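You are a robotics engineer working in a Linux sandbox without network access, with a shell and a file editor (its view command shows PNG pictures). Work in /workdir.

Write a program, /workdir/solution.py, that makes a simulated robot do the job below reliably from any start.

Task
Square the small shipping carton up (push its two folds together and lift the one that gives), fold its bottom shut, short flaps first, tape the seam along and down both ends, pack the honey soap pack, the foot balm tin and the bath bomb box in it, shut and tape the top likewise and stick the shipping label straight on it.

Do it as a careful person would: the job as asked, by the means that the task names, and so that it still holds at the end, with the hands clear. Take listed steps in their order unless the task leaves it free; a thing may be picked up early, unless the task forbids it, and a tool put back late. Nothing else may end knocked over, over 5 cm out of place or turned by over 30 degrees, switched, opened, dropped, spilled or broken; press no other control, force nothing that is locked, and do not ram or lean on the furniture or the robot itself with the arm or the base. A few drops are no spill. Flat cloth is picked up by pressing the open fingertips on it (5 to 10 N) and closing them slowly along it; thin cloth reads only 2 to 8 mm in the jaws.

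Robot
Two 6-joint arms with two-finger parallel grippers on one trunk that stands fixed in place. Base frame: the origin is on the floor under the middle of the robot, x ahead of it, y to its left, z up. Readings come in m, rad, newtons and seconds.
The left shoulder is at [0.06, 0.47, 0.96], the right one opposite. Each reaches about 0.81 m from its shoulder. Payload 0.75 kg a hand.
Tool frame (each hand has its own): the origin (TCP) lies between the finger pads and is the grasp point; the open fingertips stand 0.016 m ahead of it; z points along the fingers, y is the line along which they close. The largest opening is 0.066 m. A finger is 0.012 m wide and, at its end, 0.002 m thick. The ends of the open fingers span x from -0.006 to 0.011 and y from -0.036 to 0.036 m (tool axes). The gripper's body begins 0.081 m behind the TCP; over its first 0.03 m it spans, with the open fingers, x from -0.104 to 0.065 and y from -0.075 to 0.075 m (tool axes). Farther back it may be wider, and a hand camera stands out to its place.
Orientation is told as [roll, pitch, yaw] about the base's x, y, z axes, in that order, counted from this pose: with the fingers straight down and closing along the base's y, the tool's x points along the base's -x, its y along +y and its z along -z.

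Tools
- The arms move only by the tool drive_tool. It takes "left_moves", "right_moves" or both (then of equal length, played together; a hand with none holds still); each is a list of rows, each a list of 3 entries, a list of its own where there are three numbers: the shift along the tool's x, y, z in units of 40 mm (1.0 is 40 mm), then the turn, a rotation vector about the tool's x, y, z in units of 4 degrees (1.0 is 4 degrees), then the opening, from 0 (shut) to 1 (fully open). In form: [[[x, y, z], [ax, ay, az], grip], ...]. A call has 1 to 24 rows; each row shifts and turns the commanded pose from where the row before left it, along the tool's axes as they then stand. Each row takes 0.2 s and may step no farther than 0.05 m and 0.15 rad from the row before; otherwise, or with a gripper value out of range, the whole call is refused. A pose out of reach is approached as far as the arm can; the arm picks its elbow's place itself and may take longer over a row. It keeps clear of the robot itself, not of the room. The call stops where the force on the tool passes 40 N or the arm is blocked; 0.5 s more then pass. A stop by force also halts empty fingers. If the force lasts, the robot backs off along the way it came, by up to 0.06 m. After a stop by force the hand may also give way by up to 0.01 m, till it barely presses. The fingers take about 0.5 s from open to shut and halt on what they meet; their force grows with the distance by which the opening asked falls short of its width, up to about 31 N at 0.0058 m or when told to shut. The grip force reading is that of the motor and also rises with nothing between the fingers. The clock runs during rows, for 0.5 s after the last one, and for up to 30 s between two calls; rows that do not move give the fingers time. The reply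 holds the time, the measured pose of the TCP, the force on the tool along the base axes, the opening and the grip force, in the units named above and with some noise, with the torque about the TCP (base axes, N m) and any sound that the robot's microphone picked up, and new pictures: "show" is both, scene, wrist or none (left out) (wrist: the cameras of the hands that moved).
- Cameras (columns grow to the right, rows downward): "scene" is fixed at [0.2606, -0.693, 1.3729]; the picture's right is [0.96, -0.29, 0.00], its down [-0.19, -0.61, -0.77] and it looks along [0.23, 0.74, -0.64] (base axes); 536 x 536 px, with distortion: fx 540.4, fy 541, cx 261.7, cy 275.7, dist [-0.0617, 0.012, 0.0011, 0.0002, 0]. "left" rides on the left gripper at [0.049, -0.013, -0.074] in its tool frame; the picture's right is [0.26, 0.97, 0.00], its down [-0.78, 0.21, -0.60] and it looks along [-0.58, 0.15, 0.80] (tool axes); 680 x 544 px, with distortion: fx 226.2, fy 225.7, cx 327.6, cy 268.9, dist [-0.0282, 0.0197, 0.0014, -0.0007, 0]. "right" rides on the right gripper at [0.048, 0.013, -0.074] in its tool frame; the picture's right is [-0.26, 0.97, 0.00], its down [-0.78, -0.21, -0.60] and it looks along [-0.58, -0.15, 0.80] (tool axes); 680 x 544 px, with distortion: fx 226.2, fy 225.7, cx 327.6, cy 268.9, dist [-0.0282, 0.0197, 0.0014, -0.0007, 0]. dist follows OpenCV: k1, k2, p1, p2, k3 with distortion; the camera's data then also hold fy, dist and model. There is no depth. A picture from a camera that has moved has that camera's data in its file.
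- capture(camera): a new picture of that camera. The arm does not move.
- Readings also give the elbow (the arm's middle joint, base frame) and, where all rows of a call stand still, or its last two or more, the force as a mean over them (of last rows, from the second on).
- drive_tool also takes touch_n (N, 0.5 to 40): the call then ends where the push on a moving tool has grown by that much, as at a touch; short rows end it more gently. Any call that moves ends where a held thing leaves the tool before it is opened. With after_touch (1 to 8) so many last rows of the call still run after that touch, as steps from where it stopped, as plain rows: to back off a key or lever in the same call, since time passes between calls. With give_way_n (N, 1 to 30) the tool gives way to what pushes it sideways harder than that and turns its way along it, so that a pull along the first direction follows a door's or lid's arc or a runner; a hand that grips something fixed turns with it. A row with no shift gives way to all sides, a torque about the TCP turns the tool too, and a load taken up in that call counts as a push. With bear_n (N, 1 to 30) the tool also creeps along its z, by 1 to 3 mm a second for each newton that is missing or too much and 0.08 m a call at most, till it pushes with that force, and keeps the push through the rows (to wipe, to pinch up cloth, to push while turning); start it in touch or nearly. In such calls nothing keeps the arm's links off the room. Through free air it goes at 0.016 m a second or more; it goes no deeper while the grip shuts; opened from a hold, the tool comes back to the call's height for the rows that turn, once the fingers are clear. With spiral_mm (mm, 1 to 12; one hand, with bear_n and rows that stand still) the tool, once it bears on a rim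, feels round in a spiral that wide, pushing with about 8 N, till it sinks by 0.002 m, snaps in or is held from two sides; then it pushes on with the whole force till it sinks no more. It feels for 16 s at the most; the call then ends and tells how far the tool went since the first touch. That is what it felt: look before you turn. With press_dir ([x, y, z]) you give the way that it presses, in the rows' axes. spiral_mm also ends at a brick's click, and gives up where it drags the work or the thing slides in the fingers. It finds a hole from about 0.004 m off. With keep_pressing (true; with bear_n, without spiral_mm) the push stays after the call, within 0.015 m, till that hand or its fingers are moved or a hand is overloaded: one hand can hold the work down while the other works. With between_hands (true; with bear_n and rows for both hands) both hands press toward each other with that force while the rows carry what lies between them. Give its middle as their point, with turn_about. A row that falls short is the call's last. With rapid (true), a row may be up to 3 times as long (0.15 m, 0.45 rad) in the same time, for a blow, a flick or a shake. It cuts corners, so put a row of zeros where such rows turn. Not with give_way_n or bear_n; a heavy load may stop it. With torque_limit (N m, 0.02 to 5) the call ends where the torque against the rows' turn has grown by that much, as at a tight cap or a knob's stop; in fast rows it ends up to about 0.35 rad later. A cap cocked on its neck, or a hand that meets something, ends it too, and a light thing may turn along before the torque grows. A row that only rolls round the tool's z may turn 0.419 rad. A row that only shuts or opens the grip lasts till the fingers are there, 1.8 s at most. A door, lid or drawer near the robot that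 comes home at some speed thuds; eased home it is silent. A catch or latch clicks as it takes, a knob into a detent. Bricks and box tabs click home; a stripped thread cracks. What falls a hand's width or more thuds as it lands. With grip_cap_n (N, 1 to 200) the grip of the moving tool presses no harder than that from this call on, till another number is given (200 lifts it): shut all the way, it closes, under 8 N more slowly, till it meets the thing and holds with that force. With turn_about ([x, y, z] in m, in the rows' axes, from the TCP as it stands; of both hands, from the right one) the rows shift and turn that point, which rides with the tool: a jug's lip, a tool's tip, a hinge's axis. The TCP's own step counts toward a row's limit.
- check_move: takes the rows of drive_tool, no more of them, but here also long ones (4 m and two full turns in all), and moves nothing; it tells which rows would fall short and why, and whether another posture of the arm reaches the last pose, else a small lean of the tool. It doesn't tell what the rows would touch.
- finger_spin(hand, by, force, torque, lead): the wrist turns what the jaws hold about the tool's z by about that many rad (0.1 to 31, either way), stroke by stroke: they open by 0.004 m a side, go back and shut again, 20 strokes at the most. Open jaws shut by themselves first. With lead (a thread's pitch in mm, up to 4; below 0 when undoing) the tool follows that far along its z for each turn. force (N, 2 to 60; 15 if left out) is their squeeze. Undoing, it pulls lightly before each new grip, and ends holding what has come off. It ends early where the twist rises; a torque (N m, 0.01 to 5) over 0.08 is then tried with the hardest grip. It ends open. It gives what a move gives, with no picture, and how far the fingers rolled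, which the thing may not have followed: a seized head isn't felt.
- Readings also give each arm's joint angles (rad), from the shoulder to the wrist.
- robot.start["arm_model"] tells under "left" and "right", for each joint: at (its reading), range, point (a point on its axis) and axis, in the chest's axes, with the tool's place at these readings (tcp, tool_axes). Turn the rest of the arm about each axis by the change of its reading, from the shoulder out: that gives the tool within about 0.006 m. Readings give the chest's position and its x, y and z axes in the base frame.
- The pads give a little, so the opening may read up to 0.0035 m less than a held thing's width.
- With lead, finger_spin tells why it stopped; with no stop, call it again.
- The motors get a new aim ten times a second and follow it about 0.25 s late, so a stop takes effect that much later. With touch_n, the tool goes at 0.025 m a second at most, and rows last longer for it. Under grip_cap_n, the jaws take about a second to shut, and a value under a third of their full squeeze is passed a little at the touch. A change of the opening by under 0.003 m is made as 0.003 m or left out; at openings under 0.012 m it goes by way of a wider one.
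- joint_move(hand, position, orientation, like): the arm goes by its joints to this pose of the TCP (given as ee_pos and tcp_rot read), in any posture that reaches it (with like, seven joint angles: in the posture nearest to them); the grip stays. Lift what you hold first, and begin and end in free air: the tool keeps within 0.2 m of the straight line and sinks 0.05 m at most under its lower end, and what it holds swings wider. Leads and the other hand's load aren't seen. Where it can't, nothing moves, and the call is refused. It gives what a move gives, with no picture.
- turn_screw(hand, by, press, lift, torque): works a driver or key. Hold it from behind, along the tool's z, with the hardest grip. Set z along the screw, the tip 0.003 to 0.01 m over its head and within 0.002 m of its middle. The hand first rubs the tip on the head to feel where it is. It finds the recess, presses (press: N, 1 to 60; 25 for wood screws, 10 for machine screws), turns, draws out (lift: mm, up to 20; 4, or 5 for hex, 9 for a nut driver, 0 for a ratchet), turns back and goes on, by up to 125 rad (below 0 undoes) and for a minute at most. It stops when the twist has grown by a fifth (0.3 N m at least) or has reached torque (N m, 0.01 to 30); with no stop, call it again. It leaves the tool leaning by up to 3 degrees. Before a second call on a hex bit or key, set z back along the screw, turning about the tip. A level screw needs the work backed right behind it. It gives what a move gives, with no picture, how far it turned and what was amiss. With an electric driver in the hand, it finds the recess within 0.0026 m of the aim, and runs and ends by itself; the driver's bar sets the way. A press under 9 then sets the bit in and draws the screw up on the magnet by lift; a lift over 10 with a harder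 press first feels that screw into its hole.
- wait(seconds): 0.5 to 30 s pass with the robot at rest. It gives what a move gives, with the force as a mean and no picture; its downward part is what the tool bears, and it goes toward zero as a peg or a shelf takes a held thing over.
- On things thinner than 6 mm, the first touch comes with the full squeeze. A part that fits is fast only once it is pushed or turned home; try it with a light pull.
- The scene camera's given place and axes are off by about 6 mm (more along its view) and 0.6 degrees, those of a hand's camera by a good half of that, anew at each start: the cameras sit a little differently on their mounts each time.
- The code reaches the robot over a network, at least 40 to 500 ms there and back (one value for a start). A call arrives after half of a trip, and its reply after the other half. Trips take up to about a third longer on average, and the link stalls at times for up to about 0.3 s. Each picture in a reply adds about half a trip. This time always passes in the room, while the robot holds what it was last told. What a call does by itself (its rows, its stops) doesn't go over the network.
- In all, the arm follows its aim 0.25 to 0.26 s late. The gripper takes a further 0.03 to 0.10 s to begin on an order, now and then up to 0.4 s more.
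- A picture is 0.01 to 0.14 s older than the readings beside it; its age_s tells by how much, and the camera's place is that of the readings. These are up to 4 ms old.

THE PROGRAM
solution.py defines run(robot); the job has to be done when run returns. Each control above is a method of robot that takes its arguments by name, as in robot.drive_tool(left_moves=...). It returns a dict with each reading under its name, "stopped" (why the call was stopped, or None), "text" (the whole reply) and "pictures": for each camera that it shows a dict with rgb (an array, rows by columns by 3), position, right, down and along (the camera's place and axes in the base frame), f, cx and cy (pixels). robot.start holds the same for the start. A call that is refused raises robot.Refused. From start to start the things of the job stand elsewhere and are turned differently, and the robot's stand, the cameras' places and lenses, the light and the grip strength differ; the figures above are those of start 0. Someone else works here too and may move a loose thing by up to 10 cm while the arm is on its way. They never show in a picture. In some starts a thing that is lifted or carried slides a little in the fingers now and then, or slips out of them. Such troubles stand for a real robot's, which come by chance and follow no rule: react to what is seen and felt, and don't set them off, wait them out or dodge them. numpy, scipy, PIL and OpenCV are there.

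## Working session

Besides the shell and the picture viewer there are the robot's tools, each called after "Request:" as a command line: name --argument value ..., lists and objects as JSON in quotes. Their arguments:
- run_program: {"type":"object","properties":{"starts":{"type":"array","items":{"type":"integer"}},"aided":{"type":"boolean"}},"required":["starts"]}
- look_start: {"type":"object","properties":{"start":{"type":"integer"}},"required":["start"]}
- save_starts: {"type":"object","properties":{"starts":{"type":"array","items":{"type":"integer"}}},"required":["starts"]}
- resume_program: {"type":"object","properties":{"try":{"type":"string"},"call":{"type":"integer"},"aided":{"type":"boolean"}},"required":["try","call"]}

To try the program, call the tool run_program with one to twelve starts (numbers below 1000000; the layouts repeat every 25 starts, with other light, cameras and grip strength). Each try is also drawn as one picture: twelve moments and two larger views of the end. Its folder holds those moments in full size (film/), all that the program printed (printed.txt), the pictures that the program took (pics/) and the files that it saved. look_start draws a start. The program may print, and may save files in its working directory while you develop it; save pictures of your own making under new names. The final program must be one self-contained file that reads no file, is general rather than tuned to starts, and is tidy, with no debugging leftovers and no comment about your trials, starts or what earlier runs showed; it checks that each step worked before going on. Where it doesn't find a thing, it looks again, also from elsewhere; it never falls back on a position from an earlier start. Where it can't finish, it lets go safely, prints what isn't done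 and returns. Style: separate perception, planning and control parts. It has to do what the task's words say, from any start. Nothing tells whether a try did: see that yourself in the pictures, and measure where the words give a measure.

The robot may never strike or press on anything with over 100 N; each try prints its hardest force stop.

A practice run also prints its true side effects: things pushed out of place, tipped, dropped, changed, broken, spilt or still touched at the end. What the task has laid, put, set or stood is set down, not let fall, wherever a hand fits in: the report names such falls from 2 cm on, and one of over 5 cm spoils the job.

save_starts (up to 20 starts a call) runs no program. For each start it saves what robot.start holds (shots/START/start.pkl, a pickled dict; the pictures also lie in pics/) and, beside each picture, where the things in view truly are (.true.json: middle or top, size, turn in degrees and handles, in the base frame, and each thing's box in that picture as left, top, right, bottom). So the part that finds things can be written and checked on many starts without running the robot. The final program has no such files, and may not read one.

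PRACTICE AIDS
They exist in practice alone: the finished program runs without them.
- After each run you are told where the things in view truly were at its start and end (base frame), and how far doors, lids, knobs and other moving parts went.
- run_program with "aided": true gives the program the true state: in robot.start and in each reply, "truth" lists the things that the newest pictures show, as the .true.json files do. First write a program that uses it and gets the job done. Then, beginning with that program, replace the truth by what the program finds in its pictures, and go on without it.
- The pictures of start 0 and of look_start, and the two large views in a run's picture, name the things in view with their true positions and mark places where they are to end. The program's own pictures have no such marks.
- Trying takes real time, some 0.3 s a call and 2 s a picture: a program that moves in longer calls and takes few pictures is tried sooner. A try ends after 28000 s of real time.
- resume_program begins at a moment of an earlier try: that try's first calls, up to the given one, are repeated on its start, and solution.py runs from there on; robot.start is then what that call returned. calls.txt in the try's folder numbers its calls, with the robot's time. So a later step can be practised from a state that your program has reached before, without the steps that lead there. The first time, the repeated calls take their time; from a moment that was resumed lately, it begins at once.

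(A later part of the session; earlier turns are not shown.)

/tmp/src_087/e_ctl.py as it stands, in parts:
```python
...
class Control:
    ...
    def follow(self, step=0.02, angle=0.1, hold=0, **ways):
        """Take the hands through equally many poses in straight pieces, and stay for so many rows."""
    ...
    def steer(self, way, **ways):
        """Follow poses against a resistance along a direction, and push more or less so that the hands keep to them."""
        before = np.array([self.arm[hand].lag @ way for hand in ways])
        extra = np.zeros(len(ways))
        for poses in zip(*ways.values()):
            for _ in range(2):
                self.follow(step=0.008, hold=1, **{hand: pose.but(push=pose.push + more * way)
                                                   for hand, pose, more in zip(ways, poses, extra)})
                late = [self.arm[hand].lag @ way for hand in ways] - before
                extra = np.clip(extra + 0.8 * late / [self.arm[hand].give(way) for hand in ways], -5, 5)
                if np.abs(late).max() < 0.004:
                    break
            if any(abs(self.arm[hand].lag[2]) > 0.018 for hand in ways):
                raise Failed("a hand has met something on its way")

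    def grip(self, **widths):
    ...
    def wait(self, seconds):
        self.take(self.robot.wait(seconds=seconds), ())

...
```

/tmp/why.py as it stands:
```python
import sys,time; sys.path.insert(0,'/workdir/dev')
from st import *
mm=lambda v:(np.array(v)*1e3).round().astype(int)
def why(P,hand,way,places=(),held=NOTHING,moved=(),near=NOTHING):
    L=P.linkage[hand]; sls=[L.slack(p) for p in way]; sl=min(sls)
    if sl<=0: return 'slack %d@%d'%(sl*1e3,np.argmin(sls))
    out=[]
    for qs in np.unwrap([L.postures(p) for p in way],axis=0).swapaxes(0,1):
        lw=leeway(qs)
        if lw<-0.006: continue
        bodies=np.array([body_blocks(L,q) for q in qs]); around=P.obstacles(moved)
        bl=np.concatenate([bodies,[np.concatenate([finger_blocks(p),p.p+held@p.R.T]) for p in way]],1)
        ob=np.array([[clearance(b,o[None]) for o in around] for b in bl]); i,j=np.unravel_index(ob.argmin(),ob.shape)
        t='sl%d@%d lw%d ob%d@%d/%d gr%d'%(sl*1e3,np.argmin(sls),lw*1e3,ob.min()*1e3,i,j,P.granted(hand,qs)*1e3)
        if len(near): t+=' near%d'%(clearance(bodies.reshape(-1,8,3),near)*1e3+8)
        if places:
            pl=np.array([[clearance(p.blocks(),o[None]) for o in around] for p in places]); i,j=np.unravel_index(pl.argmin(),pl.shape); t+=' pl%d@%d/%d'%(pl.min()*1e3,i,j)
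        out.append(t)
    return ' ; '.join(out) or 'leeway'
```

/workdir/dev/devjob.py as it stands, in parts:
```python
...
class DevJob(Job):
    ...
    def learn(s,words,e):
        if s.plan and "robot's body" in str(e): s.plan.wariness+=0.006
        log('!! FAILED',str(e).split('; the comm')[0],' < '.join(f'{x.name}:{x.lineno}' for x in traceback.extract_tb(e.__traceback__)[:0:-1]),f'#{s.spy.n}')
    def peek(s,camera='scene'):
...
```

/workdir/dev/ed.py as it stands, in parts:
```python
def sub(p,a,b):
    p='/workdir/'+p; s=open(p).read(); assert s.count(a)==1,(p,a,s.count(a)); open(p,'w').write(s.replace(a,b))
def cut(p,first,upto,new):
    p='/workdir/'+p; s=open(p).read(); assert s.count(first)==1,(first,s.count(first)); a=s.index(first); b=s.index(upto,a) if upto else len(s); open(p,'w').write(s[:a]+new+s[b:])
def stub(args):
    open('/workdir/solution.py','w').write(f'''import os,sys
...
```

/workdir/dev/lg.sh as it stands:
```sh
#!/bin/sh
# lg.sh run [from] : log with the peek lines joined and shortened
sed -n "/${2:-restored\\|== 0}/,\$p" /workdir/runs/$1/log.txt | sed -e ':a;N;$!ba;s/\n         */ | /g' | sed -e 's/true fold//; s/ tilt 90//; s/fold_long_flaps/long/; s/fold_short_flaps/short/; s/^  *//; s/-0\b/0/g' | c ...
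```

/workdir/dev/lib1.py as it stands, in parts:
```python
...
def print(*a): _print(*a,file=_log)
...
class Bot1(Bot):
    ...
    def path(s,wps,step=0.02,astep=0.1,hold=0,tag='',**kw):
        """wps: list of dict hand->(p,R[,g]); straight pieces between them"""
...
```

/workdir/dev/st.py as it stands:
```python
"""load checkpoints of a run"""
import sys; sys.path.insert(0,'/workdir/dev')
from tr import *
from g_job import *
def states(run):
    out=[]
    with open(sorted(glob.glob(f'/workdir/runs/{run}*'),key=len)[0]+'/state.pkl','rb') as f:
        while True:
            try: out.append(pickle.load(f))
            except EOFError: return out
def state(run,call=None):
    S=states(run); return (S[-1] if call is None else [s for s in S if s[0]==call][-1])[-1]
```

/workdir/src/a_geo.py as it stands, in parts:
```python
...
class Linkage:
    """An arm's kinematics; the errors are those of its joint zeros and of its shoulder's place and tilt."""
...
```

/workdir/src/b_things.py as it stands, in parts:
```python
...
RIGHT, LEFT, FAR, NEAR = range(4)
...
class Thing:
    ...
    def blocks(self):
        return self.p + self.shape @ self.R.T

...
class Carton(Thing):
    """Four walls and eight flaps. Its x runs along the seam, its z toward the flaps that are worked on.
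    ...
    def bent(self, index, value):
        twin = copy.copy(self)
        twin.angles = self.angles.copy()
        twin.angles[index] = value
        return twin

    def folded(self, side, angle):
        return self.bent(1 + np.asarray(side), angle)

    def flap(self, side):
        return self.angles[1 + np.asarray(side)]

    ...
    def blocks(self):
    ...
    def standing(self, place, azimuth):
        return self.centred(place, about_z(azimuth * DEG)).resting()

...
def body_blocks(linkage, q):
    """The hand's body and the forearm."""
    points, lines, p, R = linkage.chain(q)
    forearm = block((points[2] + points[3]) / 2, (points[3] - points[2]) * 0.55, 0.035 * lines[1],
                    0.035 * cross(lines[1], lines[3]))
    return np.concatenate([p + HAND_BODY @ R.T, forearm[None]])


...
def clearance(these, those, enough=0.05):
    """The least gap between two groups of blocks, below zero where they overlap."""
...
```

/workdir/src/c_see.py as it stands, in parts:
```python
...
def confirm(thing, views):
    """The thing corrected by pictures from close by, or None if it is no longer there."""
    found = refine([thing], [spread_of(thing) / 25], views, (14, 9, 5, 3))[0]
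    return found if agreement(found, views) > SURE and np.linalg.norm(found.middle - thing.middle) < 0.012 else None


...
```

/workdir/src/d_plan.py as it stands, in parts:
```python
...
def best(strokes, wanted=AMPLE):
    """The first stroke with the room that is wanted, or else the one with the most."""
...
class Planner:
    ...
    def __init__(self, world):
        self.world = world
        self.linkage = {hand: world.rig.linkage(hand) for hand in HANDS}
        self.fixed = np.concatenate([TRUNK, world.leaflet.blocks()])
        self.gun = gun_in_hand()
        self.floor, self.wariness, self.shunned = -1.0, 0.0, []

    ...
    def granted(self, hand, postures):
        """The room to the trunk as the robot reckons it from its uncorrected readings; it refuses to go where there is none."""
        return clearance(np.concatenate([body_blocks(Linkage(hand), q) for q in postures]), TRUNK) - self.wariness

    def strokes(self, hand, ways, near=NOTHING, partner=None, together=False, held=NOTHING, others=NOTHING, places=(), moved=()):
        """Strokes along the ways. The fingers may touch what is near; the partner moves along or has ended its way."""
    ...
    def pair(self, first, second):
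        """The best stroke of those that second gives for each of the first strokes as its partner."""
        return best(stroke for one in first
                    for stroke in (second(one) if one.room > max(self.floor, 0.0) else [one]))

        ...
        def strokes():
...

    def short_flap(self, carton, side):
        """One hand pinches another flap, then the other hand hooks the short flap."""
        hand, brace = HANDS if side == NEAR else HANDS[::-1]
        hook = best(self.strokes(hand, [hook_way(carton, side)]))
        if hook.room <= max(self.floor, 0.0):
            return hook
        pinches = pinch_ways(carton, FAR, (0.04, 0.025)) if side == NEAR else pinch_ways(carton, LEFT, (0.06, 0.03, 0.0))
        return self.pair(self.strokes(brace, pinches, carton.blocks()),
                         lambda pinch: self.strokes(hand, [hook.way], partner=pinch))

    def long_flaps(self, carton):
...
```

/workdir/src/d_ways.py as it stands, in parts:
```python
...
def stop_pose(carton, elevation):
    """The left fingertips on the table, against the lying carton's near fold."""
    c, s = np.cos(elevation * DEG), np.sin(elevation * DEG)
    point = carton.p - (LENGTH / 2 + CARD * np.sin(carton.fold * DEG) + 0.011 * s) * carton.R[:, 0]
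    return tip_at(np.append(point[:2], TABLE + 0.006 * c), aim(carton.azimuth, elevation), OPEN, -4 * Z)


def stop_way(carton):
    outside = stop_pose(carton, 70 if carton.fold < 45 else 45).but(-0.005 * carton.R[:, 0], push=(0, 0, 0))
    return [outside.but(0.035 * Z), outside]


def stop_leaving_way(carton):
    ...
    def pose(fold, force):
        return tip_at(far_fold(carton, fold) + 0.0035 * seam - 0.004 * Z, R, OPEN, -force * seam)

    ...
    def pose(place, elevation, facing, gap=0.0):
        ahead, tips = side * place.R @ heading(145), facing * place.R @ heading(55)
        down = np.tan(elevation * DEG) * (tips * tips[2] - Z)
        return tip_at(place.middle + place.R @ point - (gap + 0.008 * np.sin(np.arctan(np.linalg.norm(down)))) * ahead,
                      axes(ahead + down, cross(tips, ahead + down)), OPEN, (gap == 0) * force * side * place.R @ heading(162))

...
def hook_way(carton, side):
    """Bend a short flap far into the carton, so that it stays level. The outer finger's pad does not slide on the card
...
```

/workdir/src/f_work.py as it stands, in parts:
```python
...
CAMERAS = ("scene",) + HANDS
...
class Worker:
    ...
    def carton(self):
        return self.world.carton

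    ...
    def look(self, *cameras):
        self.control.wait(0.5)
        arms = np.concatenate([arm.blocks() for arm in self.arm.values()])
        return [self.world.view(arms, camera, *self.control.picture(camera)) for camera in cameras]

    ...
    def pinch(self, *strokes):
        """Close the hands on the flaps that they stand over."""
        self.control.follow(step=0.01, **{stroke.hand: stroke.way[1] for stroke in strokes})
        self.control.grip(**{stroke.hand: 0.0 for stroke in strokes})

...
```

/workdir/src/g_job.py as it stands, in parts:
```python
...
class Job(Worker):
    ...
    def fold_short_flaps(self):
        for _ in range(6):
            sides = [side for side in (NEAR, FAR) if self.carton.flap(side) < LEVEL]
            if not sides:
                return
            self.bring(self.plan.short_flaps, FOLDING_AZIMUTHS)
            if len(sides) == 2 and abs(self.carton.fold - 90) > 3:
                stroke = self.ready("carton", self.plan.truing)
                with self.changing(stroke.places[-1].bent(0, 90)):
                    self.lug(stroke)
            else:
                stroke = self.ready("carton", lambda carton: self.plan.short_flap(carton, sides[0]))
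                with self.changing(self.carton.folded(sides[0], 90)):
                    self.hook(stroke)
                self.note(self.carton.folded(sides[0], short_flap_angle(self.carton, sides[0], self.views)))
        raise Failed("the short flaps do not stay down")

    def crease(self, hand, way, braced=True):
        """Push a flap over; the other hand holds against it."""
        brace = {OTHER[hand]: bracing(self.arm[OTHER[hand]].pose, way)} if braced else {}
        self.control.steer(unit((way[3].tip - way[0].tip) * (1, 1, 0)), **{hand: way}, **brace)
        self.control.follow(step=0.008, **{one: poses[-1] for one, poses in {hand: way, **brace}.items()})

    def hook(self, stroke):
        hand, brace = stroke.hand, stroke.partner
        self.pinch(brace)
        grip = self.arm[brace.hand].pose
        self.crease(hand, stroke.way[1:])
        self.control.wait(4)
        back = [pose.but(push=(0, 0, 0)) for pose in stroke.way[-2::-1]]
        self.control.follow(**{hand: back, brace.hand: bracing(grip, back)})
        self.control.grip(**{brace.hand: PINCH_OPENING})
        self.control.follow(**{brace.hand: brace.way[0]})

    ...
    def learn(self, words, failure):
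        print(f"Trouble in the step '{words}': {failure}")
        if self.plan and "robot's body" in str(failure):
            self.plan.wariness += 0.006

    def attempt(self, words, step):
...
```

```bash
cd /workdir && grep -h '!! FAILED' runs/08[47]_start*/log.txt | sed 's/#[0-9]*$//; s/[a-z_]*:[0-9]* < //g; s/row [0-9]*//; s/\[[^]]*\]//g' | cut -c1-120 | sort | uniq -c | sort -rn | head -30; sh dev/lg.sh 087_start10 '== 2' 220 | grep -v '^drag\|^press\|^let_go\|^free_h\|^confirm' | cut -c1-200 | head -30; sed -n '/^class Linkage/,$p' src/a_geo.py
```

```text
      5 !! FAILED the tape does not lie on the seam finish_seam:232 
      4 !! FAILED the work is out of reach stand_up:71 
      4 !! FAILED a move was stopped: stopped in  (left hand): the held thing left the tool; the commanded pose is now the measu
      3 !! FAILED the tape gun is not to be found tape:220 
      3 !! FAILED the tape gun is not to be found recover:338 
      3 !! FAILED the left hand does not hold what it should clear_table:230 
      3 !! FAILED the left hand cannot reach  square_up:29 
      3 !! FAILED the carton is not to be found recover:357 
      3 !! FAILED the carton cannot be brought into reach tape:219 
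      3 !! FAILED no free way for the arm stand_up:72 
      3 !! FAILED a move was stopped: stopped in  (right hand): the held thing left the tool clear_table:250 
      3 !! FAILED a move was stopped: stopped in  (left hand): the held thing left the tool pack:302 
      3 !! FAILED a move was stopped: stopped (right hand): the held thing left the tool; the commanded pose is now the measured
      3 !! FAILED a move was stopped: stopped (right hand): the held thing left the tool finish_seam:249 
      2 !! FAILED the tape gun is not to be found finish_seam:226 
      2 !! FAILED the carton is not to be found recover:333 
      2 !! FAILED the carton cannot be brought into reach tape:198 
      2 !! FAILED a move was stopped: stopped in  (right hand): the held thing left the tool finish_seam:249 
      2 !! FAILED a move was stopped: stopped in  (left hand): the held thing left the tool clear_table:250 
      2 !! FAILED a hand has met something on its way fold_short_flaps:90 
      1 !! FAILED the tape gun is not to be found tape:199 
      1 !! FAILED the tape gun is not to be found recover:362 
      1 !! FAILED the tape does not lie on the seam finish_seam:255 
      1 !! FAILED the seam is out of reach as the tape gun hangs tape:221 
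      1 !! FAILED the seam is out of reach as the tape gun hangs tape:200 
      1 !! FAILED the right hand does not hold what it should clear_table:230 
      1 !! FAILED the left hand does not hold what it should clear_table:250 
      1 !! FAILED the honey soap pack is not to be found clear_table:250 
      1 !! FAILED the foot balm tin is not to be found clear_table:250 
      1 !! FAILED the foot balm tin does not stay in reach clear_table:230 
== 2 square the carton up #207 t304 cpu29
ready for bring #216 right room 12 to [327 -310 746] -98
locate #229 t345 carton [306 -325 746] az-91.5 [1 1 0 0 0] err[-3 -4 -1]~2  2.0 [0 0 ? 0] [0 0 ? 0] yaw -92.0 tilt 0 agree 0.98 1s
ready for bring #238 right room 6 to [317 -317 746] -98
SHORT ["right hand out of reach, approached as far as the arm can: row 4 (row 4: the arm would meet the robot's body; short by 0.007 m and 0.0 rad)"]
!! FAILED a move was stopped: right hand out of reach, approached as far as the arm can: row 4 (row 4: the arm would meet the robot's body; short by 0.007 m and 0.0 rad) take:124 < drive:150 < follow:
locate #252 t374 carton [306 -324 746] az-91.7 [1 2 -1 0 0] err[-3 -3 -1]~1  2.0 [0 0 ? 0] [0 0 ? 0] yaw -92.0 tilt 0 agree 0.99 1s
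ready for bring #263 right room 12 to [325 -324 746] -100
locate #279 t427 carton [328 -326 746] az-99.2 [1 2 -1 0 0] err[-3 -3 -1]~2  2.0 [0 0 ? 0] [0 0 ? 0] yaw -99.0 tilt 0 agree 0.98 1s
ready for bring #290 right room 12 to [337 -290 746] -99
locate #303 t455 carton [337 -292 746] az-100.5 [1 1 -1 0 0] err[-4 -3 -1]~1  2.0 [0 0 ? 0] [0 0 ? 0] yaw -100.0 tilt 0 agree 0.97 1s
ready for square_up #319 right room 1 
open_out:41 #320 R[298 -498 757] lag[0 1 1] a0.3 w66.1 F[-1 0 1] L[376 -90 758] lag[-1 1 -1] a0.4 w65.5 F[-1 0 1]
open_out:44 #323 R[298 -499 758] lag[0 2 0] a0.1 w66.1 F[0 -1 -2]
!! FAILED the left hand cannot reach [ 0.374 0.093  0.757] row:91 < drive:142 < follow:136 < follow:63 < open_out:45 < square_up:29 #323
locate #336 t495 carton [337 -292 745] az-100.4 [1 1 -1 1 1] err[-3 -3 -1]~2  2.0 [0 0 0 0] [0 0 0 0] yaw -100.0 tilt 0 agree 0.99 1s
ready for square_up #354 right room 1 
open_out:41 #355 R[298 -498 758] lag[0 0 1] a0.4 w66.1 F[-2 1 0] L[376 -89 757] lag[-1 -1 0] a0.2 w65.5 F[0 -1 1]
open_out:44 #358 R[299 -498 758] lag[-1 1 0] a0.3 w66.1 F[0 0 -2]
!! FAILED the left hand cannot reach [ 0.374 0.093  0.756] row:91 < drive:142 < follow:136 < follow:63 < open_out:45 < square_up:29 #358
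locate #371 t548 carton [337 -292 745] az-100.5 [1 0 -1 1 1] err[-3 -2 -1]~2  2.0 [0 0 0 0] [0 0 0 0] yaw -100.0 tilt 0 agree 0.97 1s
ready for square_up #385 right room 1 
open_out:41 #386 R[297 -498 759] lag[0 1 0] a0.2 w66.1 F[-1 1 1] L[375 -89 757] lag[0 -1 0] a0.4 w65.8 F[-3 6 2]
open_out:44 #389 R[298 -499 757] lag[0 2 0] a0.2 w66.1 F[-1 1 -1]
!! FAILED the left hand cannot reach [ 0.375 0.092  0.756] row:91 < drive:142 < follow:136 < follow:63 < open_out:45 < square_up:29 #389
== end #389 t583 cpu98
class Linkage:
    """An arm's kinematics; the errors are those of its joint zeros and of its shoulder's place and tilt."""

    def __init__(self, hand, errors=np.zeros(12)):
        self.side = SIDE[hand]
        self.zero, self.shoulder, self.tilt = errors[:6].copy(), SHOULDER[hand] + errors[6:9], turn(errors[9:12])

    def chain(self, q):
        """Points on the six joint axes, the axes, and the TCP's place and axes."""
        s, q = self.side, q + self.zero
        waist = self.tilt @ about_z(s * q[0])
        forearm = waist @ about_y(q[1] + q[2])
        rolled = forearm @ about_z(s * q[3])
        pitched = rolled @ about_y(q[4])
        elbow = self.shoulder + waist @ about_y(q[1]) @ UPPER_ARM
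        wrist = elbow + FOREARM * forearm[:, 2]
        points = np.array([self.shoulder, self.shoulder, elbow, wrist, wrist, wrist])
        lines = np.array([s * waist[:, 2], waist[:, 1], waist[:, 1], s * forearm[:, 2], rolled[:, 1], s * pitched[:, 2]])
        return points, lines, wrist + HAND_LENGTH * pitched[:, 2], pitched @ about_z(s * q[5])

    def forward(self, q):
        return Pose(*self.chain(q)[2:])

    def slack(self, pose):
        """How much farther the arm could stretch than a pose needs."""
        return REACH - np.linalg.norm(pose.p - HAND_LENGTH * pose.R[:, 2] - self.shoulder)

    def postures(self, pose):
        """The joint angles for a pose with the wrist bent either way, within their ranges or not."""
        s, w = self.side, (pose.p - HAND_LENGTH * pose.R[:, 2] - self.shoulder) @ self.tilt
        upper, offset = np.hypot(UPPER_ARM[0], UPPER_ARM[2]), np.arctan2(UPPER_ARM[0], UPPER_ARM[2])
        c = max(-1.0, (w @ w - upper ** 2 - FOREARM ** 2) / (2 * upper * FOREARM))
        if c > 1:
            return []
        bend, waist = np.arccos(c), np.arctan2(w[1], w[0])
        shoulder = (np.arctan2(np.hypot(w[0], w[1]), w[2]) - offset
                    - np.arctan2(FOREARM * np.sin(bend), upper + FOREARM * c))
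        M = (self.tilt @ about_z(waist) @ about_y(shoulder + bend + offset)).T @ pose.R
        return [np.array([s * waist, shoulder, bend + offset, s * np.arctan2(k * M[1, 2], k * M[0, 2]),
                          k * np.arctan2(np.hypot(M[0, 2], M[1, 2]), M[2, 2]),
                          s * np.arctan2(k * M[2, 1], -k * M[2, 0])]) - self.zero for k in (1, -1)]

    def nearest(self, pose, near):
        found = [q for q in self.postures(pose) if (q >= JOINT_MIN).all() and (q <= JOINT_MAX).all()]
        return min(found, key=lambda q: np.abs(q - near).sum()) if found else None


class Pose:
    """An aim for one hand: TCP place and axes, opening (m) and the force it is to push with."""

    def __init__(self, p, R, width=None, push=(0, 0, 0)):
        self.p, self.R = np.array(p, float), np.array(R, float)
        self.width, self.push = width, np.array(push, float)

    def but(self, shift=(0, 0, 0), width=None, push=None):
        return Pose(self.p + shift, self.R, self.width if width is None else width,
                    self.push if push is None else push)

    def back(self, distance):
        return self.but(-distance * self.R[:, 2])

    def turned(self, centre, vector, shift=(0, 0, 0)):
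        Q = turn(vector)
        return Pose(centre + shift + Q @ (self.p - centre), Q @ self.R, self.width, Q @ self.push)

    def carried(self, start, end):
        """The pose after something that it rides on has gone from one place and axes to another."""
        Q = end.R @ start.R.T
        return Pose(end.p + Q @ (self.p - start.p), Q @ self.R, self.width, Q @ self.push)

    def toward(self, other, f):
        R = self.R @ turn(turn_vector(self.R.T @ other.R) * f)
        width = self.width if other.width is None else self.width + (other.width - self.width) * f
        return Pose(self.p + (other.p - self.p) * f, R, width, self.push + (other.push - self.push) * f)

    @property
    def tip(self):
        return self.p + TIP * self.R[:, 2]


ORIGIN = Pose(np.zeros(3), np.eye(3))


def tip_at(point, R, width=None, push=(0, 0, 0)):
    return Pose(point - TIP * R[:, 2], R, width, push)
```

```bash
cd /workdir && for r in 087_start24 087_start19; do echo $r; grep -B7 -A4 'has met something' runs/$r/log.txt | cut -c1-210; done; grep -n 'REACH\b' src/a_geo.py
```

```text
087_start24
    lug:264 #376 R[495 -140 972] lag[2 2 -0] a0.3 w36.3 F[-0 1 -1] L[404 63 976] lag[-1 -1 -3] a0.3 w36.3 F[2 -2 -0]
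    lug:265 #377 R[487 -142 1012] lag[1 1 -0] a0.4 w36.3 F[1 -0 -1] L[403 65 1012] lag[-1 -1 0] a0.2 w36.3 F[-3 3 -1]
  locate #387 t520 carton [451 -42 866] az-65.1 [91 -0 4 3 -2] err[6 0 -0]~1 true fold 91.7 [1 0 1 -1] [-0 ? 0 0] yaw -66.0 tilt 90 agree 0.92 1s
  confirm #399 t534 carton [451 -41 866] az-65.2 [91 -0 4 3 -2] err[7 1 -0]~1 true fold 91.7 [1 0 1 -1] [-0 1 0 0] yaw -66.0 tilt 90 agree 0.85 0s
  ready for fold_short_flaps #402 left room 5 
    hook:102 #403 R[520 -129 972] lag[-1 -0 0] a0.5 w36.1 F[0 1 1]
    hook:102 #404 R[520 -129 971] lag[-0 0 1] a0.2 w2.4 F[-3 -2 0]
!! FAILED a hand has met something on its way steer:170 < crease:97 < hook:104 < fold_short_flaps:90 #417
    let_go:201 #419 L[474 23 941] lag[-5 -5 -9] a1.0 w53.7 F[-5 10 9]
    free_hands:346 #420 L[461 22 996] lag[-2 -5 0] a1.1 w53.2 F[-5 8 -1]
    let_go:201 #421 R[523 -131 969] lag[-3 2 3] a0.8 w23.3 F[3 -4 1]
    free_hands:346 #422 R[517 -138 1027] lag[-4 5 1] a0.4 w22.7 F[0 -0 -1]
087_start19
    hook:109 #903 R[448 -57 939] lag[-2 2 -1] a0.2 w35.3 F[0 0 -1]
  locate #912 t1209 carton [358 11 791] az-45.8 [92 -35 -34 0 90] err[2 -2 -1]~1 true fold 87.4 [-35 -34 -0 95] [90 ? 90 90] yaw -46.0 tilt 90 agree 0.90 1s
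  short_flap_angle 94.00
  confirm #925 t1222 carton [357 11 791] az-45.9 [92 -35 -34 0 94] err[2 -2 -1]~1 true fold 87.4 [-35 -34 -0 95] [? 90 90 90] yaw -46.0 tilt 90 agree 0.96 0s
  ready for fold_short_flaps #929 right room 12 
    hook:102 #930 L[392 131 890] lag[0 1 1] a0.5 w36.1 F[0 0 1]
    hook:102 #931 L[392 131 890] lag[1 1 1] a0.5 w2.3 F[1 0 3]
!! FAILED a hand has met something on its way steer:170 < crease:97 < hook:104 < fold_short_flaps:90 #949
      SHORT ["left hand out of reach, approached as far as the arm can: row 1 (row 1: the arm can't take that pose from this posture; short by 0.0 m and 0.052 rad)"]
!! FAILED a move was stopped: left hand out of reach, approached as far as the arm can: row 1 (row 1: the arm can't take that pose from this posture; short by 0.0 m and 0.052 rad) take:124 < drive:150 < follow:
    let_go:201 #953 L[391 133 888] lag[6 -5 1] a0.7 w42.6 F[2 -2 0]
    free_hands:346 #954 L[396 150 947] lag[7 -5 -4] a1.3 w42.6 F[1 0 -1]
25:REACH = np.linalg.norm(UPPER_ARM) + FOREARM
112:        return REACH - np.linalg.norm(pose.p - HAND_LENGTH * pose.R[:, 2] - self.shoulder)
```

```bash
cd /workdir && ls runs/087_start24/ runs/087_start24/film; sed -n '403,424p' runs/087_start24/calls.txt | cut -c1-200; head -c 1500 runs/087_start24/printed.txt
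```

```text
runs/087_start24/:
calls.txt
film
film.png
log.txt
looks.pkl
pics
printed.txt
solution.py
state.pkl

runs/087_start24/film:
00_0s.png
01_70s.png
02_147s.png
03_215s.png
04_327s.png
05_423s.png
06_520s.png
07_682s.png
08_903s.png
09_1073s.png
10_1224s.png
11_1432s.png
403 539.2 s drive_tool
404 540.8 s drive_tool
405 542.4 s drive_tool
406 543.8 s drive_tool
407 545.4 s drive_tool
408 546.9 s drive_tool
409 547.9 s drive_tool
410 549.4 s drive_tool
411 550.4 s drive_tool
412 551.8 s drive_tool
413 552.9 s drive_tool
414 554.3 s drive_tool
415 555.3 s drive_tool
416 556.7 s drive_tool
417 557.7 s drive_tool
418 559.3 s wait
419 560.9 s drive_tool
420 562.4 s drive_tool
421 564.0 s drive_tool
422 565.4 s drive_tool
423 567.4 s joint_move
424 568.4 s drive_tool
gave up at fold the short flaps of the bottom
```

```bash
cd /workdir && export OMP_NUM_THREADS=1 && PYTHONPATH=dev:$PYTHONPATH python3 - <<'E'
from ed import *
sub('src/e_ctl.py','''        """Follow poses against a resistance along a direction, and push more or less so that the hands keep to them."""
''','''        """Follow poses against a resistance along a direction, and push more or less so that the hands keep to them.

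        If a hand is held up, they go back the way they came.
        """
''')
sub('src/e_ctl.py','''        for poses in zip(*ways.values()):
            for _ in range(2):
                self.follow(step=0.008, hold=1,''','''        for done, poses in enumerate(zip(*ways.values())):
            for _ in range(2):
                self.follow(step=0.008, hold=1,''')
sub('src/e_ctl.py','''> 0.018 for hand in ways):
''','''> 0.018 for hand in ways):
                self.follow(step=0.012, **{hand: [pose.but(push=(0, 0, 0)) for pose in ways[hand][done::-1]] for hand in ways})
''')
sub('src/d_ways.py','''def stop_way(carton):
    outside = stop_pose(carton, 70 if carton.fold < 45 else 45).but(-0.005 * carton.R[:, 0], push=(0, 0, 0))
    return [outside.but(0.035 * Z), outside]
''','''def stop_way(carton):
    stop = stop_pose(carton, 70 if carton.fold < 45 else 45).but(push=(0, 0, 0))
    outside = stop.but(-0.005 * carton.R[:, 0])
    return [outside.but(0.035 * Z), outside, stop.but(-0.002 * Z)]
''')
sub('src/d_plan.py','self.floor, self.wariness, self.shunned = -1.0, 0.0, []','self.floor, self.shunned, self.refused = -1.0, [], []')
sub('src/d_plan.py','''        return clearance(np.concatenate([body_blocks(Linkage(hand), q) for q in postures]), TRUNK) - self.wariness
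''','''        wariness = 0.006 * sum(np.abs(postures - q).max(1).min() < 0.4 for one, q in self.refused if one == hand)
        return clearance(np.concatenate([body_blocks(Linkage(hand), q) for q in postures]), TRUNK) - wariness
''')
sub('src/g_job.py','''            self.plan.wariness += 0.006
''','''            self.plan.refused += [(hand, self.arm[hand].q) for hand in HANDS if hand + " hand" in str(failure)]
''')
sub('dev/devjob.py','''        if s.plan and "robot's body" in str(e): s.plan.wariness+=0.006
''','''        super().learn(words,e)
''')
stub("tries=2,stop=5,trace=['steer']")
E
```

```text
(no output)
```

Request:
resume_program --try "087_start24" --call 387 --aided true

```text
start 24: the program ran to its end; ended at 684 s after 157 calls; force stops 0; side effects: none; picture: runs/088_start24/film.png
truly, at the start (base frame, m): small shipping carton middle [0.495, -0.095, 0.742], turned -90.0 degrees; honey soap pack middle [0.468, 0.212, 0.754], turned 178.0 degrees; small shipping carton inside top [0.45, -0.095, 0.818], turned -90.0 degrees; foot balm tin middle [0.471, 0.292, 0.756], turned -18.0 degrees; bath bomb box middle [0.58, 0.068, 0.761], turned 89.0 degrees; shipping label middle [0.635, 0.175, 0.815], turned -90.0 degrees; small shipping carton front bottom flap middle [0.406, -0.095, 0.742], turned to 0.0 degrees (shut 90.0, open 0.0); small shipping carton left bottom flap middle [0.41, -0.06, 0.748], turned to 0.0 degrees (shut 90.0, open 0.0); small shipping carton back bottom flap middle [0.406, -0.245, 0.751], turned to 0.0 degrees (shut 90.0, open 0.0); small shipping carton left wall middle [0.495, -0.06, 0.748], turned to 2.0 degrees (shut 90.0, open 0.0); small shipping carton back wall middle [0.495, -0.245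, 0.751], turned to 178.0 degrees (shut 90.0, open 0.0); small shipping carton left top flap middle [0.58, -0.06, 0.748], turned to 0.0 degrees (shut 90.0, open 0.0); small shipping carton front top flap middle [0.584, -0.095, 0.742], turned to 0.0 degrees (shut 90.0, open 0.0); small shipping carton back top flap middle [0.584, -0.245, 0.751], turned to 0.0 degrees (shut 90.0, open 0.0); short divider middle [0.525, 0.97, 0.762], turned -90.0 degrees
truly, at the end (base frame, m): small shipping carton middle [0.398, -0.089, 0.866], turned -64.0 degrees; honey soap pack middle [0.566, 0.374, 0.754], turned -146.0 degrees; small shipping carton inside top [0.467, -0.056, 0.911], turned -64.0 degrees; foot balm tin middle [0.492, 0.426, 0.756], turned -24.0 degrees; bath bomb box middle [0.435, 0.351, 0.761], turned -107.0 degrees; shipping label middle [0.635, 0.175, 0.815], turned -90.0 degrees; small shipping carton front bottom flap middle [0.398, -0.09, 0.955], turned to -1.3 degrees (shut 90.0, open 0.0); small shipping carton left bottom flap middle [0.435, 0.014, 0.91], turned to 95.1 degrees (shut 90.0, open 0.0); small shipping carton right bottom flap middle [0.497, -0.12, 0.909], turned to 95.6 degrees (shut 90.0, open 0.0); small shipping carton back bottom flap middle [0.533, -0.017, 0.955], turned to 1.2 degrees (shut 90.0, open 0.0); small shipping carton left wall middle [0.417, 0.048, 0.866], turned to 92.3 degrees (shut 90.0, open 0.0); small shipping carton right wall middle [0.515, -0.153, 0.866], turned to 92.3 degrees (shut 90.0, open 0.0); small shipping carton back wall middle [0.534, -0.017, 0.866], turned to 87.7 degrees (shut 90.0, open 0.0); small shipping carton left top flap middle [0.417, 0.048, 0.782], turned to 0.0 degrees (shut 90.0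, open 0.0); small shipping carton front top flap middle [0.399, -0.089, 0.778], turned to 1.2 degrees (shut 90.0, open 0.0); small shipping carton right top flap middle [0.515, -0.153, 0.782], turned to 0.0 degrees (shut 90.0, open 0.0)
truly, parts that move: small shipping carton front bottom flap turns from 90 (shut) to 0 (open) degrees: 0 at the start, -2 to 0.7 on the way, -1.3 at the end; small shipping carton left bottom flap turns from 90 (shut) to 0 (open) degrees: 0 at the start, -1.9 to 158.9 on the way, 95.1 at the end; small shipping carton back bottom flap turns from 90 (shut) to 0 (open) degrees: 0 at the start, 0 to 3 on the way, 1.2 at the end; small shipping carton left wall turns from 90 (shut) to 0 (open) degrees: 2 at the start, 2 to 135 on the way, 92.3 at the end; small shipping carton back wall turns from 90 (shut) to 0 (open) degrees: 178 at the start, 45 to 178 on the way, 87.7 at the end; small shipping carton left top flap turns from 90 (shut) to 0 (open) degrees: 0 at the start, 0 to 0 on the way, 0 at the end; small shipping carton front top flap turns from 90 (shut) to 0 (open) degrees: 0 at the start, -0.2 to 1.5 on the way, 1.2 at the end; small shipping carton back top flap turns from 90 (shut) to 0 (open) degrees: 0 at the start, 0 to 2.1 on the way, 0.1 at the end
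```

```bash
cd /workdir && sh dev/lg.sh 088_start24 restored 200 | sed 's/ w[0-9.]*//g; s/yaw//; s/~[0-9]* /  /' | cut -c1-175 | head -48
```

```text
restored /workdir/runs/087_start24/state.pkl 387 4
== 4 fold the short flaps of the bottom #387 t520 cpu1
confirm #398 t532 carton [451 -41 866] az-65.1 [91 0 4 3 -2] err[6 1 0]   91.7 [1 0 1 -1] [? 1 0 0]  -66.0 agree 0.86 0s
ready for short #408 left room 5 
hook:102 #409 R[518 -129 971] lag[1 0 1] a0.4 F[0 0 0]
hook:102 #410 R[519 -129 970] lag[1 0 2] a0.3 F[-1 0 5]
steer [0 0 0] [0 0 0] #411 L[437 85 987] lag[0 -1 3] a0.4 F[0 0 0] R[519 -129 970] lag[1 0 2] a0.3 F[0 2 4] | [11 2 0]   88.7 [1 0 2 -1] [0 1 0 0]  -63.0
steer [0 -1 0] [0 1 0] #413 L[444 72 992] lag[-1 -2 1] a0.6 F[-1 3 -1] R[519 -129 969] lag[1 0 3] a0.2 F[-2 -2 2] | [13 3 0]   87.2 [1 0 3 0] [0 1 0 0]  -62.0
steer [2 -4 -1] [-2 4 0] #415 L[452 57 990] lag[-1 -2 1] a0.2 F[-3 6 2] R[519 -129 971] lag[0 0 2] a0.2 F[1 -3 2] | [13 4 0]   86.5 [1 0 4 15] [0 1 0 0]  -61.0
steer [2 -3 -2] [-2 3 0] #417 L[458 44 983] lag[-1 -2 2] a0.4 F[-3 5 2] R[519 -130 969] lag[0 1 3] a0.3 F[1 -4 2] | [13 4 0]   86.4 [1 0 4 30] [0 1 0 0]  -61.0
steer [1 -3 -3] [-1 3 0] #419 L[463 32 975] lag[-1 0 -1] a0.3 F[-3 6 3] R[519 -129 969] lag[1 0 3] a0.3 F[1 -3 2] | [13 4 0]   86.4 [0 0 4 44] [0 1 0 0]  -61.0
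steer [0 -1 -4] [-1 2 0] #421 L[467 24 962] lag[-2 -1 -2] a0.1 F[-2 4 4] R[519 -130 970] lag[0 1 2] a0.4 F[-2 -3 2] | [13 4 0]   86.4 [-1 0 4 59] [0 1 0 0]  -61.0
steer [-1 1 -4] [-1 1 0] #423 L[469 19 948] lag[-1 0 -2] a0.5 F[-1 2 6] R[519 -130 970] lag[0 1 2] a0.4 F[1 -2 3] | [13 5 0]   86.9 [-2 0 4 74] [0 1 0 0]  -61.0
steer [-2 4 -4] [0 0 0] #425 L[470 19 931] lag[-2 -1 1] a0.4 F[-1 2 5] R[519 -130 970] lag[0 1 2] a0.4 F[-2 -2 3] | [12 4 0]   87.4 [-2 0 4 91] [0 1 0 0]  -62.0
steer [-3 5 -4] [0 -1 0] #427 L[469 21 914] lag[-1 -2 4] a0.5 F[2 -2 5] R[519 -130 970] lag[0 1 3] a0.3 F[-1 -1 5] | [12 4 0]   87.2 [-2 0 3 112] [0 1 0 0]  -62.0
steer [-3 6 -4] [1 -1 0] #429 L[466 26 898] lag[0 -3 8] a0.9 F[2 -4 2] R[519 -130 970] lag[0 1 3] a0.3 F[-2 1 4] | [12 4 0]   87.2 [-2 0 3 129] [0 2 0 0]  -62.0
steer [-3 5 -3] [1 -2 0] #431 L[464 31 892] lag[-1 -2 3] a0.4 F[4 -6 1] R[519 -129 970] lag[0 0 2] a0.2 F[-2 1 4] | [13 4 0]   87.0 [-2 0 3 140] [0 2 0 0]  -62.0
steer [-3 6 -2] [1 -3 0] #433 L[461 39 885] lag[-2 -2 0] a0.8 F[0 0 3] R[520 -130 970] lag[0 1 2] a0.3 F[-2 0 2] | [13 4 0]   87.0 [-2 0 2 151] [0 2 0 0]  -62.0
steer [-3 6 -1] [1 -3 0] #435 L[457 45 881] lag[-3 1 -2] a0.6 F[1 -4 3] R[518 -128 970] lag[1 -1 3] a0.4 F[-4 2 2] | [14 1 0]   86.8 [-2 0 1 158] [0 1 0 0]  -62.0
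crease:98 #437 L[457 46 881] lag[-3 0 -2] a0.2 F[-1 0 4] R[518 -128 970] lag[1 -1 3] a0.5 F[-2 2 1]
hook:107 #439 L[419 85 1014] lag[0 0 0] a0.5 F[1 0 0] R[518 -128 970] lag[1 -1 2] a0.5 F[-2 -1 1]
hook:108 #440 R[519 -128 969] lag[1 -2 3] a0.5 F[0 -1 0]
hook:109 #441 R[509 -130 1014] lag[1 0 -1] a0.2 F[0 0 -1]
locate #451 t593 carton [443 -42 865] az-61.6 [87 -1 3 2 90] err[5 0 -1]   87.2 [-2 0 1 114] [0 ? 0 0]  -62.0 agree 0.90 1s
short_flap_angle 90.00
confirm #458 t600 carton [442 -42 865] az-61.3 [87 -1 2 2 90] err[4 0 -1]   87.2 [-2 0 1 114] [0 1 0 ?]  -62.0 agree 0.86 0s
ready for bring #459 right room 12 to [470 -50 865] -65
lug:261 #460 R[472 -149 974] lag[0 0 -2] a0.3 F[3 2 1]
lug:261 #461 R[472 -149 974] lag[0 0 -2] a0.3 F[2 3 -1]
lug:262 #462 R[490 -156 974] lag[4 -3 -2] a0.7 F[-2 0 5]
lug:264 #463 R[493 -159 972] lag[1 0 0] a0.2 F[0 -1 0]
lug:265 #464 R[495 -157 1011] lag[-2 0 1] a0.2 F[-5 -3 -2]
locate #471 t615 carton [466 -46 865] az-64.0 [87 -2 3 3 90] err[6 0 -1]   87.3 [-2 0 1 107] [0 ? 0 0]  -65.0 agree 0.91 1s
confirm #484 t627 carton [466 -44 865] az-64.3 [87 -2 3 3 90] err[6 2 -1]   87.3 [-2 0 1 107] [? 2 0 0]  -65.0 agree 0.83 0s
ready for short #490 right room 12 
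hook:102 #491 L[510 40 974] lag[-2 -3 2] a0.7 F[0 0 1]
hook:102 #492 L[509 39 974] lag[-1 -2 2] a0.6 F[0 1 5]
steer [0 0 0] [0 0 0] #493 R[552 -133 988] lag[1 -1 3] a0.5 F[-2 -2 -1] L[510 39 974] lag[-2 -2 2] a0.5 F[0 1 5] | [3 0 -1]   87.3 [-1 2 1 106] [? 2 0 0]  -65.0
steer [0 1 0] [0 0 0] #495 R[548 -122 990] lag[-1 2 2] a0.5 F[-3 -3 -2] L[510 39 974] lag[-2 -2 2] a0.5 F[0 1 4] | [3 0 -1]   87.3 [-1 2 3 106] [? 2 0 0]  -65.0
steer [-2 4 -1] [1 -4 0] #497 R[544 -111 988] lag[-4 6 1] a0.6 F[-2 -9 3] L[511 39 975] lag[-3 -2 1] a0.4 F[0 4 5] | [2 0 -1]   87.3 [-1 2 14 106] [? 2 0 0]  -65.0
steer [-2 6 -1] [1 -3 0] #499 R[544 -111 988] lag[-4 6 1] a0.6 F[1 -8 2] L[511 39 975] lag[-3 -2 1] a0.4 F[0 7 5] | [2 0 -1]   87.3 [-1 2 15 106] [? 2 0 0]  -65.0
steer [-3 7 -2] [1 -3 0] #501 R[538 -95 981] lag[-2 3 1] a0.6 F[2 -8 -1] L[511 40 974] lag[-3 -3 2] a0.5 F[-1 4 6] | [2 0 -1]   87.3 [-1 1 33 106] [? 2 0 0]  -65.0
steer [-3 8 -2] [1 -3 0] #503 R[538 -94 982] lag[-2 2 0] a0.4 F[2 -8 2] L[512 40 974] lag[-3 -3 2] a0.5 F[1 4 6] | [2 0 -1]   87.3 [-1 1 33 106] [? 2 0 0]  -65.0
steer [-3 7 -3] [1 -3 0] #505 R[530 -80 974] lag[1 -2 -3] a0.5 F[0 -9 5] L[511 41 973] lag[-3 -4 3] a0.5 F[2 4 5] | [2 0 -1]   87.4 [-1 1 50 103] [? 2 0 0]  -65.0
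steer [-3 6 -4] [1 -3 0] #507 R[518 -62 956] lag[10 -12 1] a1.6 F[-1 -6 3] L[511 41 974] lag[-3 -4 2] a0.5 F[-1 4 4] | [2 0 -1]   87.9 [-1 2 71 95] [? 2 0 0]  -65.0
steer [-2 4 -4] [1 -3 0] #509 R[519 -62 957] lag[9 -12 1] a1.5 F[-3 -3 2] L[511 41 974] lag[-3 -4 2] a0.5 F[2 2 4] | [2 0 -1]   87.9 [-1 2 71 95] [? 2 0 0]  -65.0
steer [0 1 -4] [1 -3 0] #511 R[520 -61 946] lag[6 -10 -3] a1.0 F[-2 0 4] L[511 39 974] lag[-3 -2 2] a0.5 F[2 0 3] | [1 2 -1]   87.8 [-1 3 79 95] [0 2 0 ?]  -64.0
steer [0 -1 -4] [1 -3 0] #513 R[521 -62 946] lag[5 -9 -2] a0.9 F[-3 1 4] L[511 39 974] lag[-3 -2 2] a0.5 F[1 1 3] | [1 2 -1]   87.8 [-1 3 80 95] [0 2 0 ?]  -64.0
```

```bash
cd /workdir && export OMP_NUM_THREADS=1 && cat > /tmp/f1.py <<'E'
import sys; sys.path.insert(0,'/tmp')
from why import *
TIP_=np.array([box((-6,11),(0,4),(0,16)),box((-12,14),(0,8),(-15,0)),box((-17,17),(0,13),(-30,-15)),box((-22,22),(0,18),(-48,-30)),box((-28,28),(0,22),(-65,-48))])
def fb(pose):
    f=TIP_+pose.width/2*Y; return pose.p+np.concatenate([f,f*(1,-1,1)])@pose.R.T
for splay in (0,-35):
  c=Carton().bent(0,90).standing(np.array([0.4,0]),-60).folded([RIGHT,LEFT],splay); B=c.blocks()
  for side in (NEAR,FAR):
    way=hook_way(c,side)
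    for sh in (-0.02,-0.01,0,0.01,0.02):
        W=[p.but(sh*c.across) for p in way]
        l=[clearance(fb(p),B[[LEFT,4+LEFT]]) for p in W]; r=[clearance(np.concatenate([fb(p),p.p+HAND_BODY@p.R.T]),B[[RIGHT,4+RIGHT]]) for p in W]; lb=[clearance(p.p+HAND_BODY@p.R.T,B[[LEFT,4+LEFT]]) for p in W]
        print(splay,side,int(sh*1e3),'fingers-left',mm(l[5:]),'body-left',mm(min(lb)),'right',mm(r[5:]))
E
python3 /tmp/f1.py; grep -h -A1 -B4 'crease:98' runs/087_start*/log.txt | grep 'crease:98' | head -0; grep -h 'ready for fold_short_flaps\|hook:107' runs/087_start*/log.txt | wc -l
```

```text
0 3 -20 fingers-left [42 42 42 42 42 42 42 42 42] body-left 7 right [  1  -5  -7  -7  -7  -7  -7 -13 -18]
0 3 -10 fingers-left [32 32 32 32 32 32 32 32 32] body-left 2 right [ 10   3   3   3   3   3   1  -4 -10]
0 3 0 fingers-left [22 22 22 22 22 22 22 22 22] body-left -3 right [18 13 13 13 13 13 10  4 -1]
0 3 10 fingers-left [12 12 12 12 12 12 12 12 12] body-left -9 right [26 23 23 23 23 23 18 13  7]
0 3 20 fingers-left [2 2 2 2 2 2 2 2 2] body-left -14 right [35 33 33 33 33 32 27 21 16]
0 2 -20 fingers-left [42 42 42 42 42 42 42 42 42] body-left 7 right [  1  -5  -7  -7  -7  -7  -7 -13 -18]
0 2 -10 fingers-left [32 32 32 32 32 32 32 32 32] body-left 2 right [ 10   3   3   3   3   3   1  -4 -10]
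0 2 0 fingers-left [22 22 22 22 22 22 22 22 22] body-left -3 right [18 13 13 13 13 13 10  4 -1]
0 2 10 fingers-left [12 12 12 12 12 12 12 12 12] body-left -9 right [26 23 23 23 23 23 18 13  7]
0 2 20 fingers-left [2 2 2 2 2 2 2 2 2] body-left -14 right [35 33 33 33 33 32 27 21 16]
-35 3 -20 fingers-left [50 47 42 42 42 42 42 42 42] body-left 50 right [44 37 30 23 15  8  3 -2 -7]
-35 3 -10 fingers-left [50 42 32 32 32 32 32 32 32] body-left 42 right [50 45 38 30 23 17 12  6  3]
-35 3 0 fingers-left [42 35 25 22 22 22 22 22 22] body-left 34 right [50 50 46 39 32 25 20 15 13]
-35 3 10 fingers-left [33 26 19 12 12 12 12 12 12] body-left 26 right [50 50 50 47 40 34 28 23 23]
-35 3 20 fingers-left [25 18 10  3  2  2  2  2  2] body-left 20 right [50 50 50 50 49 42 37 33 33]
-35 2 -20 fingers-left [50 47 42 42 42 42 42 42 42] body-left 50 right [44 37 30 23 15  8  3 -2 -7]
-35 2 -10 fingers-left [50 42 32 32 32 32 32 32 32] body-left 42 right [50 45 38 30 23 17 12  6  3]
-35 2 0 fingers-left [42 35 25 22 22 22 22 22 22] body-left 34 right [50 50 46 39 32 25 20 15 13]
-35 2 10 fingers-left [33 26 19 12 12 12 12 12 12] body-left 26 right [50 50 50 47 40 34 28 23 23]
-35 2 20 fingers-left [25 18 10  3  2  2  2  2  2] body-left 20 right [50 50 50 50 49 42 37 33 33]
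66
```

```bash
cd /workdir && export OMP_NUM_THREADS=1 && PYTHONPATH=dev:$PYTHONPATH python3 - <<'E'
from ed import *
sub('src/d_plan.py','''    def short_flap(self, carton, side):
        """One hand pinches another flap, then the other hand hooks the short flap."""
        hand, brace = HANDS if side == NEAR else HANDS[::-1]
        hook = best(self.strokes(hand, [hook_way(carton, side)]))
''','''    def hooking(self, carton, side):
        return best(self.strokes("left" if side == NEAR else "right", [hook_way(carton, side)]))

    def short_flap(self, carton, side):
        """One hand pinches another flap, then the other hand hooks the short flap."""
        hook = self.hooking(carton, side)
''')
sub('src/d_plan.py','''        return self.pair(self.strokes(brace, pinches, carton.blocks()),
                         lambda pinch: self.strokes(hand, [hook.way], partner=pinch))
''','''        return self.pair(self.strokes(OTHER[hook.hand], pinches, carton.blocks()),
                         lambda pinch: self.strokes(hook.hand, [hook.way], partner=pinch))
''')
cut('src/g_job.py','    def hook(self, stroke):','        self.control.follow(**{hand: back,','''    def hook(self, stroke, side):
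        """Pinch one flap, see how that has shifted the carton, and bend a short flap far in."""
        hand, brace = stroke.hand, stroke.partner
        self.pinch(brace)
        grip = self.arm[brace.hand].pose
        afresh = self.plan.hooking(confirm(self.carton, self.look(*CAMERAS)) or self.carton, side)
        way = afresh.way if afresh.room > 0 else stroke.way
        self.crease(hand, way[1:])
        self.control.wait(4)
        back = [pose.but(push=(0, 0, 0)) for pose in way[-2::-1]]
''')
sub('src/g_job.py','self.hook(stroke)','self.hook(stroke, sides[0])')
E
for f in runs/08[4-7]_start*/log.txt; do awk -v f=$f '/held thing left/ && /right hand/ && /FAILED/ && /tape|finish|gun/ {match($0,/(left the tool).*/); s=substr($0,RSTART+14); n=split(s,a," < "); w=""; for(i=1;i<=n;i++) if (a[i]!~/^ *(take|drive|follow|swing):/) w=w" "a[i]; print substr(f,6,11),substr(w,1,70); k=1; next} k&&/locate.*(tape gun|None)/{print "      ",substr($0,1,110); k=0}' $f; done; sed -n '/^def locate/,/^def confirm/p;/^def search/,/^$/p' src/c_see.py
```

```text
084_start12   the commanded pose is now the measured one take:122 travel:48 put_ba
         locate #701 t1034 None  1s
084_start17   the commanded pose is now the measured one take:122 travel:48 put_ba
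         locate #621 t1022 None  1s
084_start22   the commanded pose is now the measured one take:122 travel:48 begin:
         locate #635 t849 None  0s
085_start12  lift_gun:145 salvage_gun:153 flip:8 #80
         locate #99 t154 tape gun [411 -584 769] -1 err[1 1 -0] yaw -1.0 tilt 0 agree 0.77 3s
086_start12  travel:48 begin:145 salvage_gun:154 flip:8 #81
         locate #100 t161 tape gun [437 -471 770] 167 err[-5 -2 -2] yaw 167.0 tilt 7 agree 0.82 4s
087_start15  set_roller:202 set_roller:100 roll_end:211 tape:229 #639
         locate #660 t912 None  4s
087_start17  travel:48 begin:145 sight_gun:190 tape:221 #1134
         locate #1155 t1851 tape gun [545 -296 768] 130 err[0 1 1] yaw 129.0 tilt 176 agree 0.63 4s
087_start17  travel:48 put_back:209 stow_gun:177 finish_seam:249 #1484
         locate #1506 t2484 None  4s
087_start17  travel:48 put_back:209 stow_gun:177 finish_seam:249 #1652
         locate #1672 t2832 tape gun [458 -579 769] 14 err[5 1 -0] yaw 15.0 tilt 0 agree 0.80 5s
087_start17  travel:48 put_back:209 stow_gun:177 finish_seam:249 #1686
         locate #1705 t2885 tape gun [310 -663 769] -15 err[5 -1 -0] yaw -14.0 tilt 0 agree 0.64 4s
087_start17  travel:48 begin:145 sight_gun:190 tape:221 finish_seam:248 #1751
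         locate #1771 t2993 tape gun [490 -411 769] 98 err[2 1 -0] yaw 98.0 tilt 0 agree 0.72 5s
087_start6/  lift_gun:145 fetch_gun:168 tape:220 #625
         locate #644 t831 tape gun [476 -606 769] -7 agree 0.84 1s
087_start6/  put_back:211 stow_gun:177 finish_seam:249 #1298
         locate #1318 t1716 tape gun [461 -716 769] 30 err[2 2 -0] yaw 30.0 tilt 0 agree 0.91 4s
087_start6/  lift_gun:143 fetch_gun:168 stow_gun:182 finish_seam:249 #1331
         locate #1351 t1756 tape gun [456 -734 769] 32 err[3 2 -0] yaw 32.0 tilt 0 agree 0.89 1s
def search(thing, views):
    """The thing wherever on the table the pictures show it, or None."""
    found, share = best_fit(guesses_for(thing, views), spread_of(thing), views)
    return found if share > SURE else None

def locate(guesses, views):
    """A thing in the state that fits the pictures best, at its expected place or else elsewhere; or None.

    The more pictures there are, the less well one place can fit them all.
    """
    def evidence(fit):
        return agreement(fit[0], views, DOUBT) if fit[0] else 0.0

    found, share = max((best_fit([guess], spread_of(guess), views) for guess in guesses), key=evidence)
    if share > CERTAIN:
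        return found
    found, share = max([(found, share)] + [best_fit(guesses_for(guess, views), spread_of(guess), views) for guess in guesses],
                       key=evidence)
    return found if share > max(SURE - 0.02 * (len(views) - 3), 0.48) else None


def confirm(thing, views):
```

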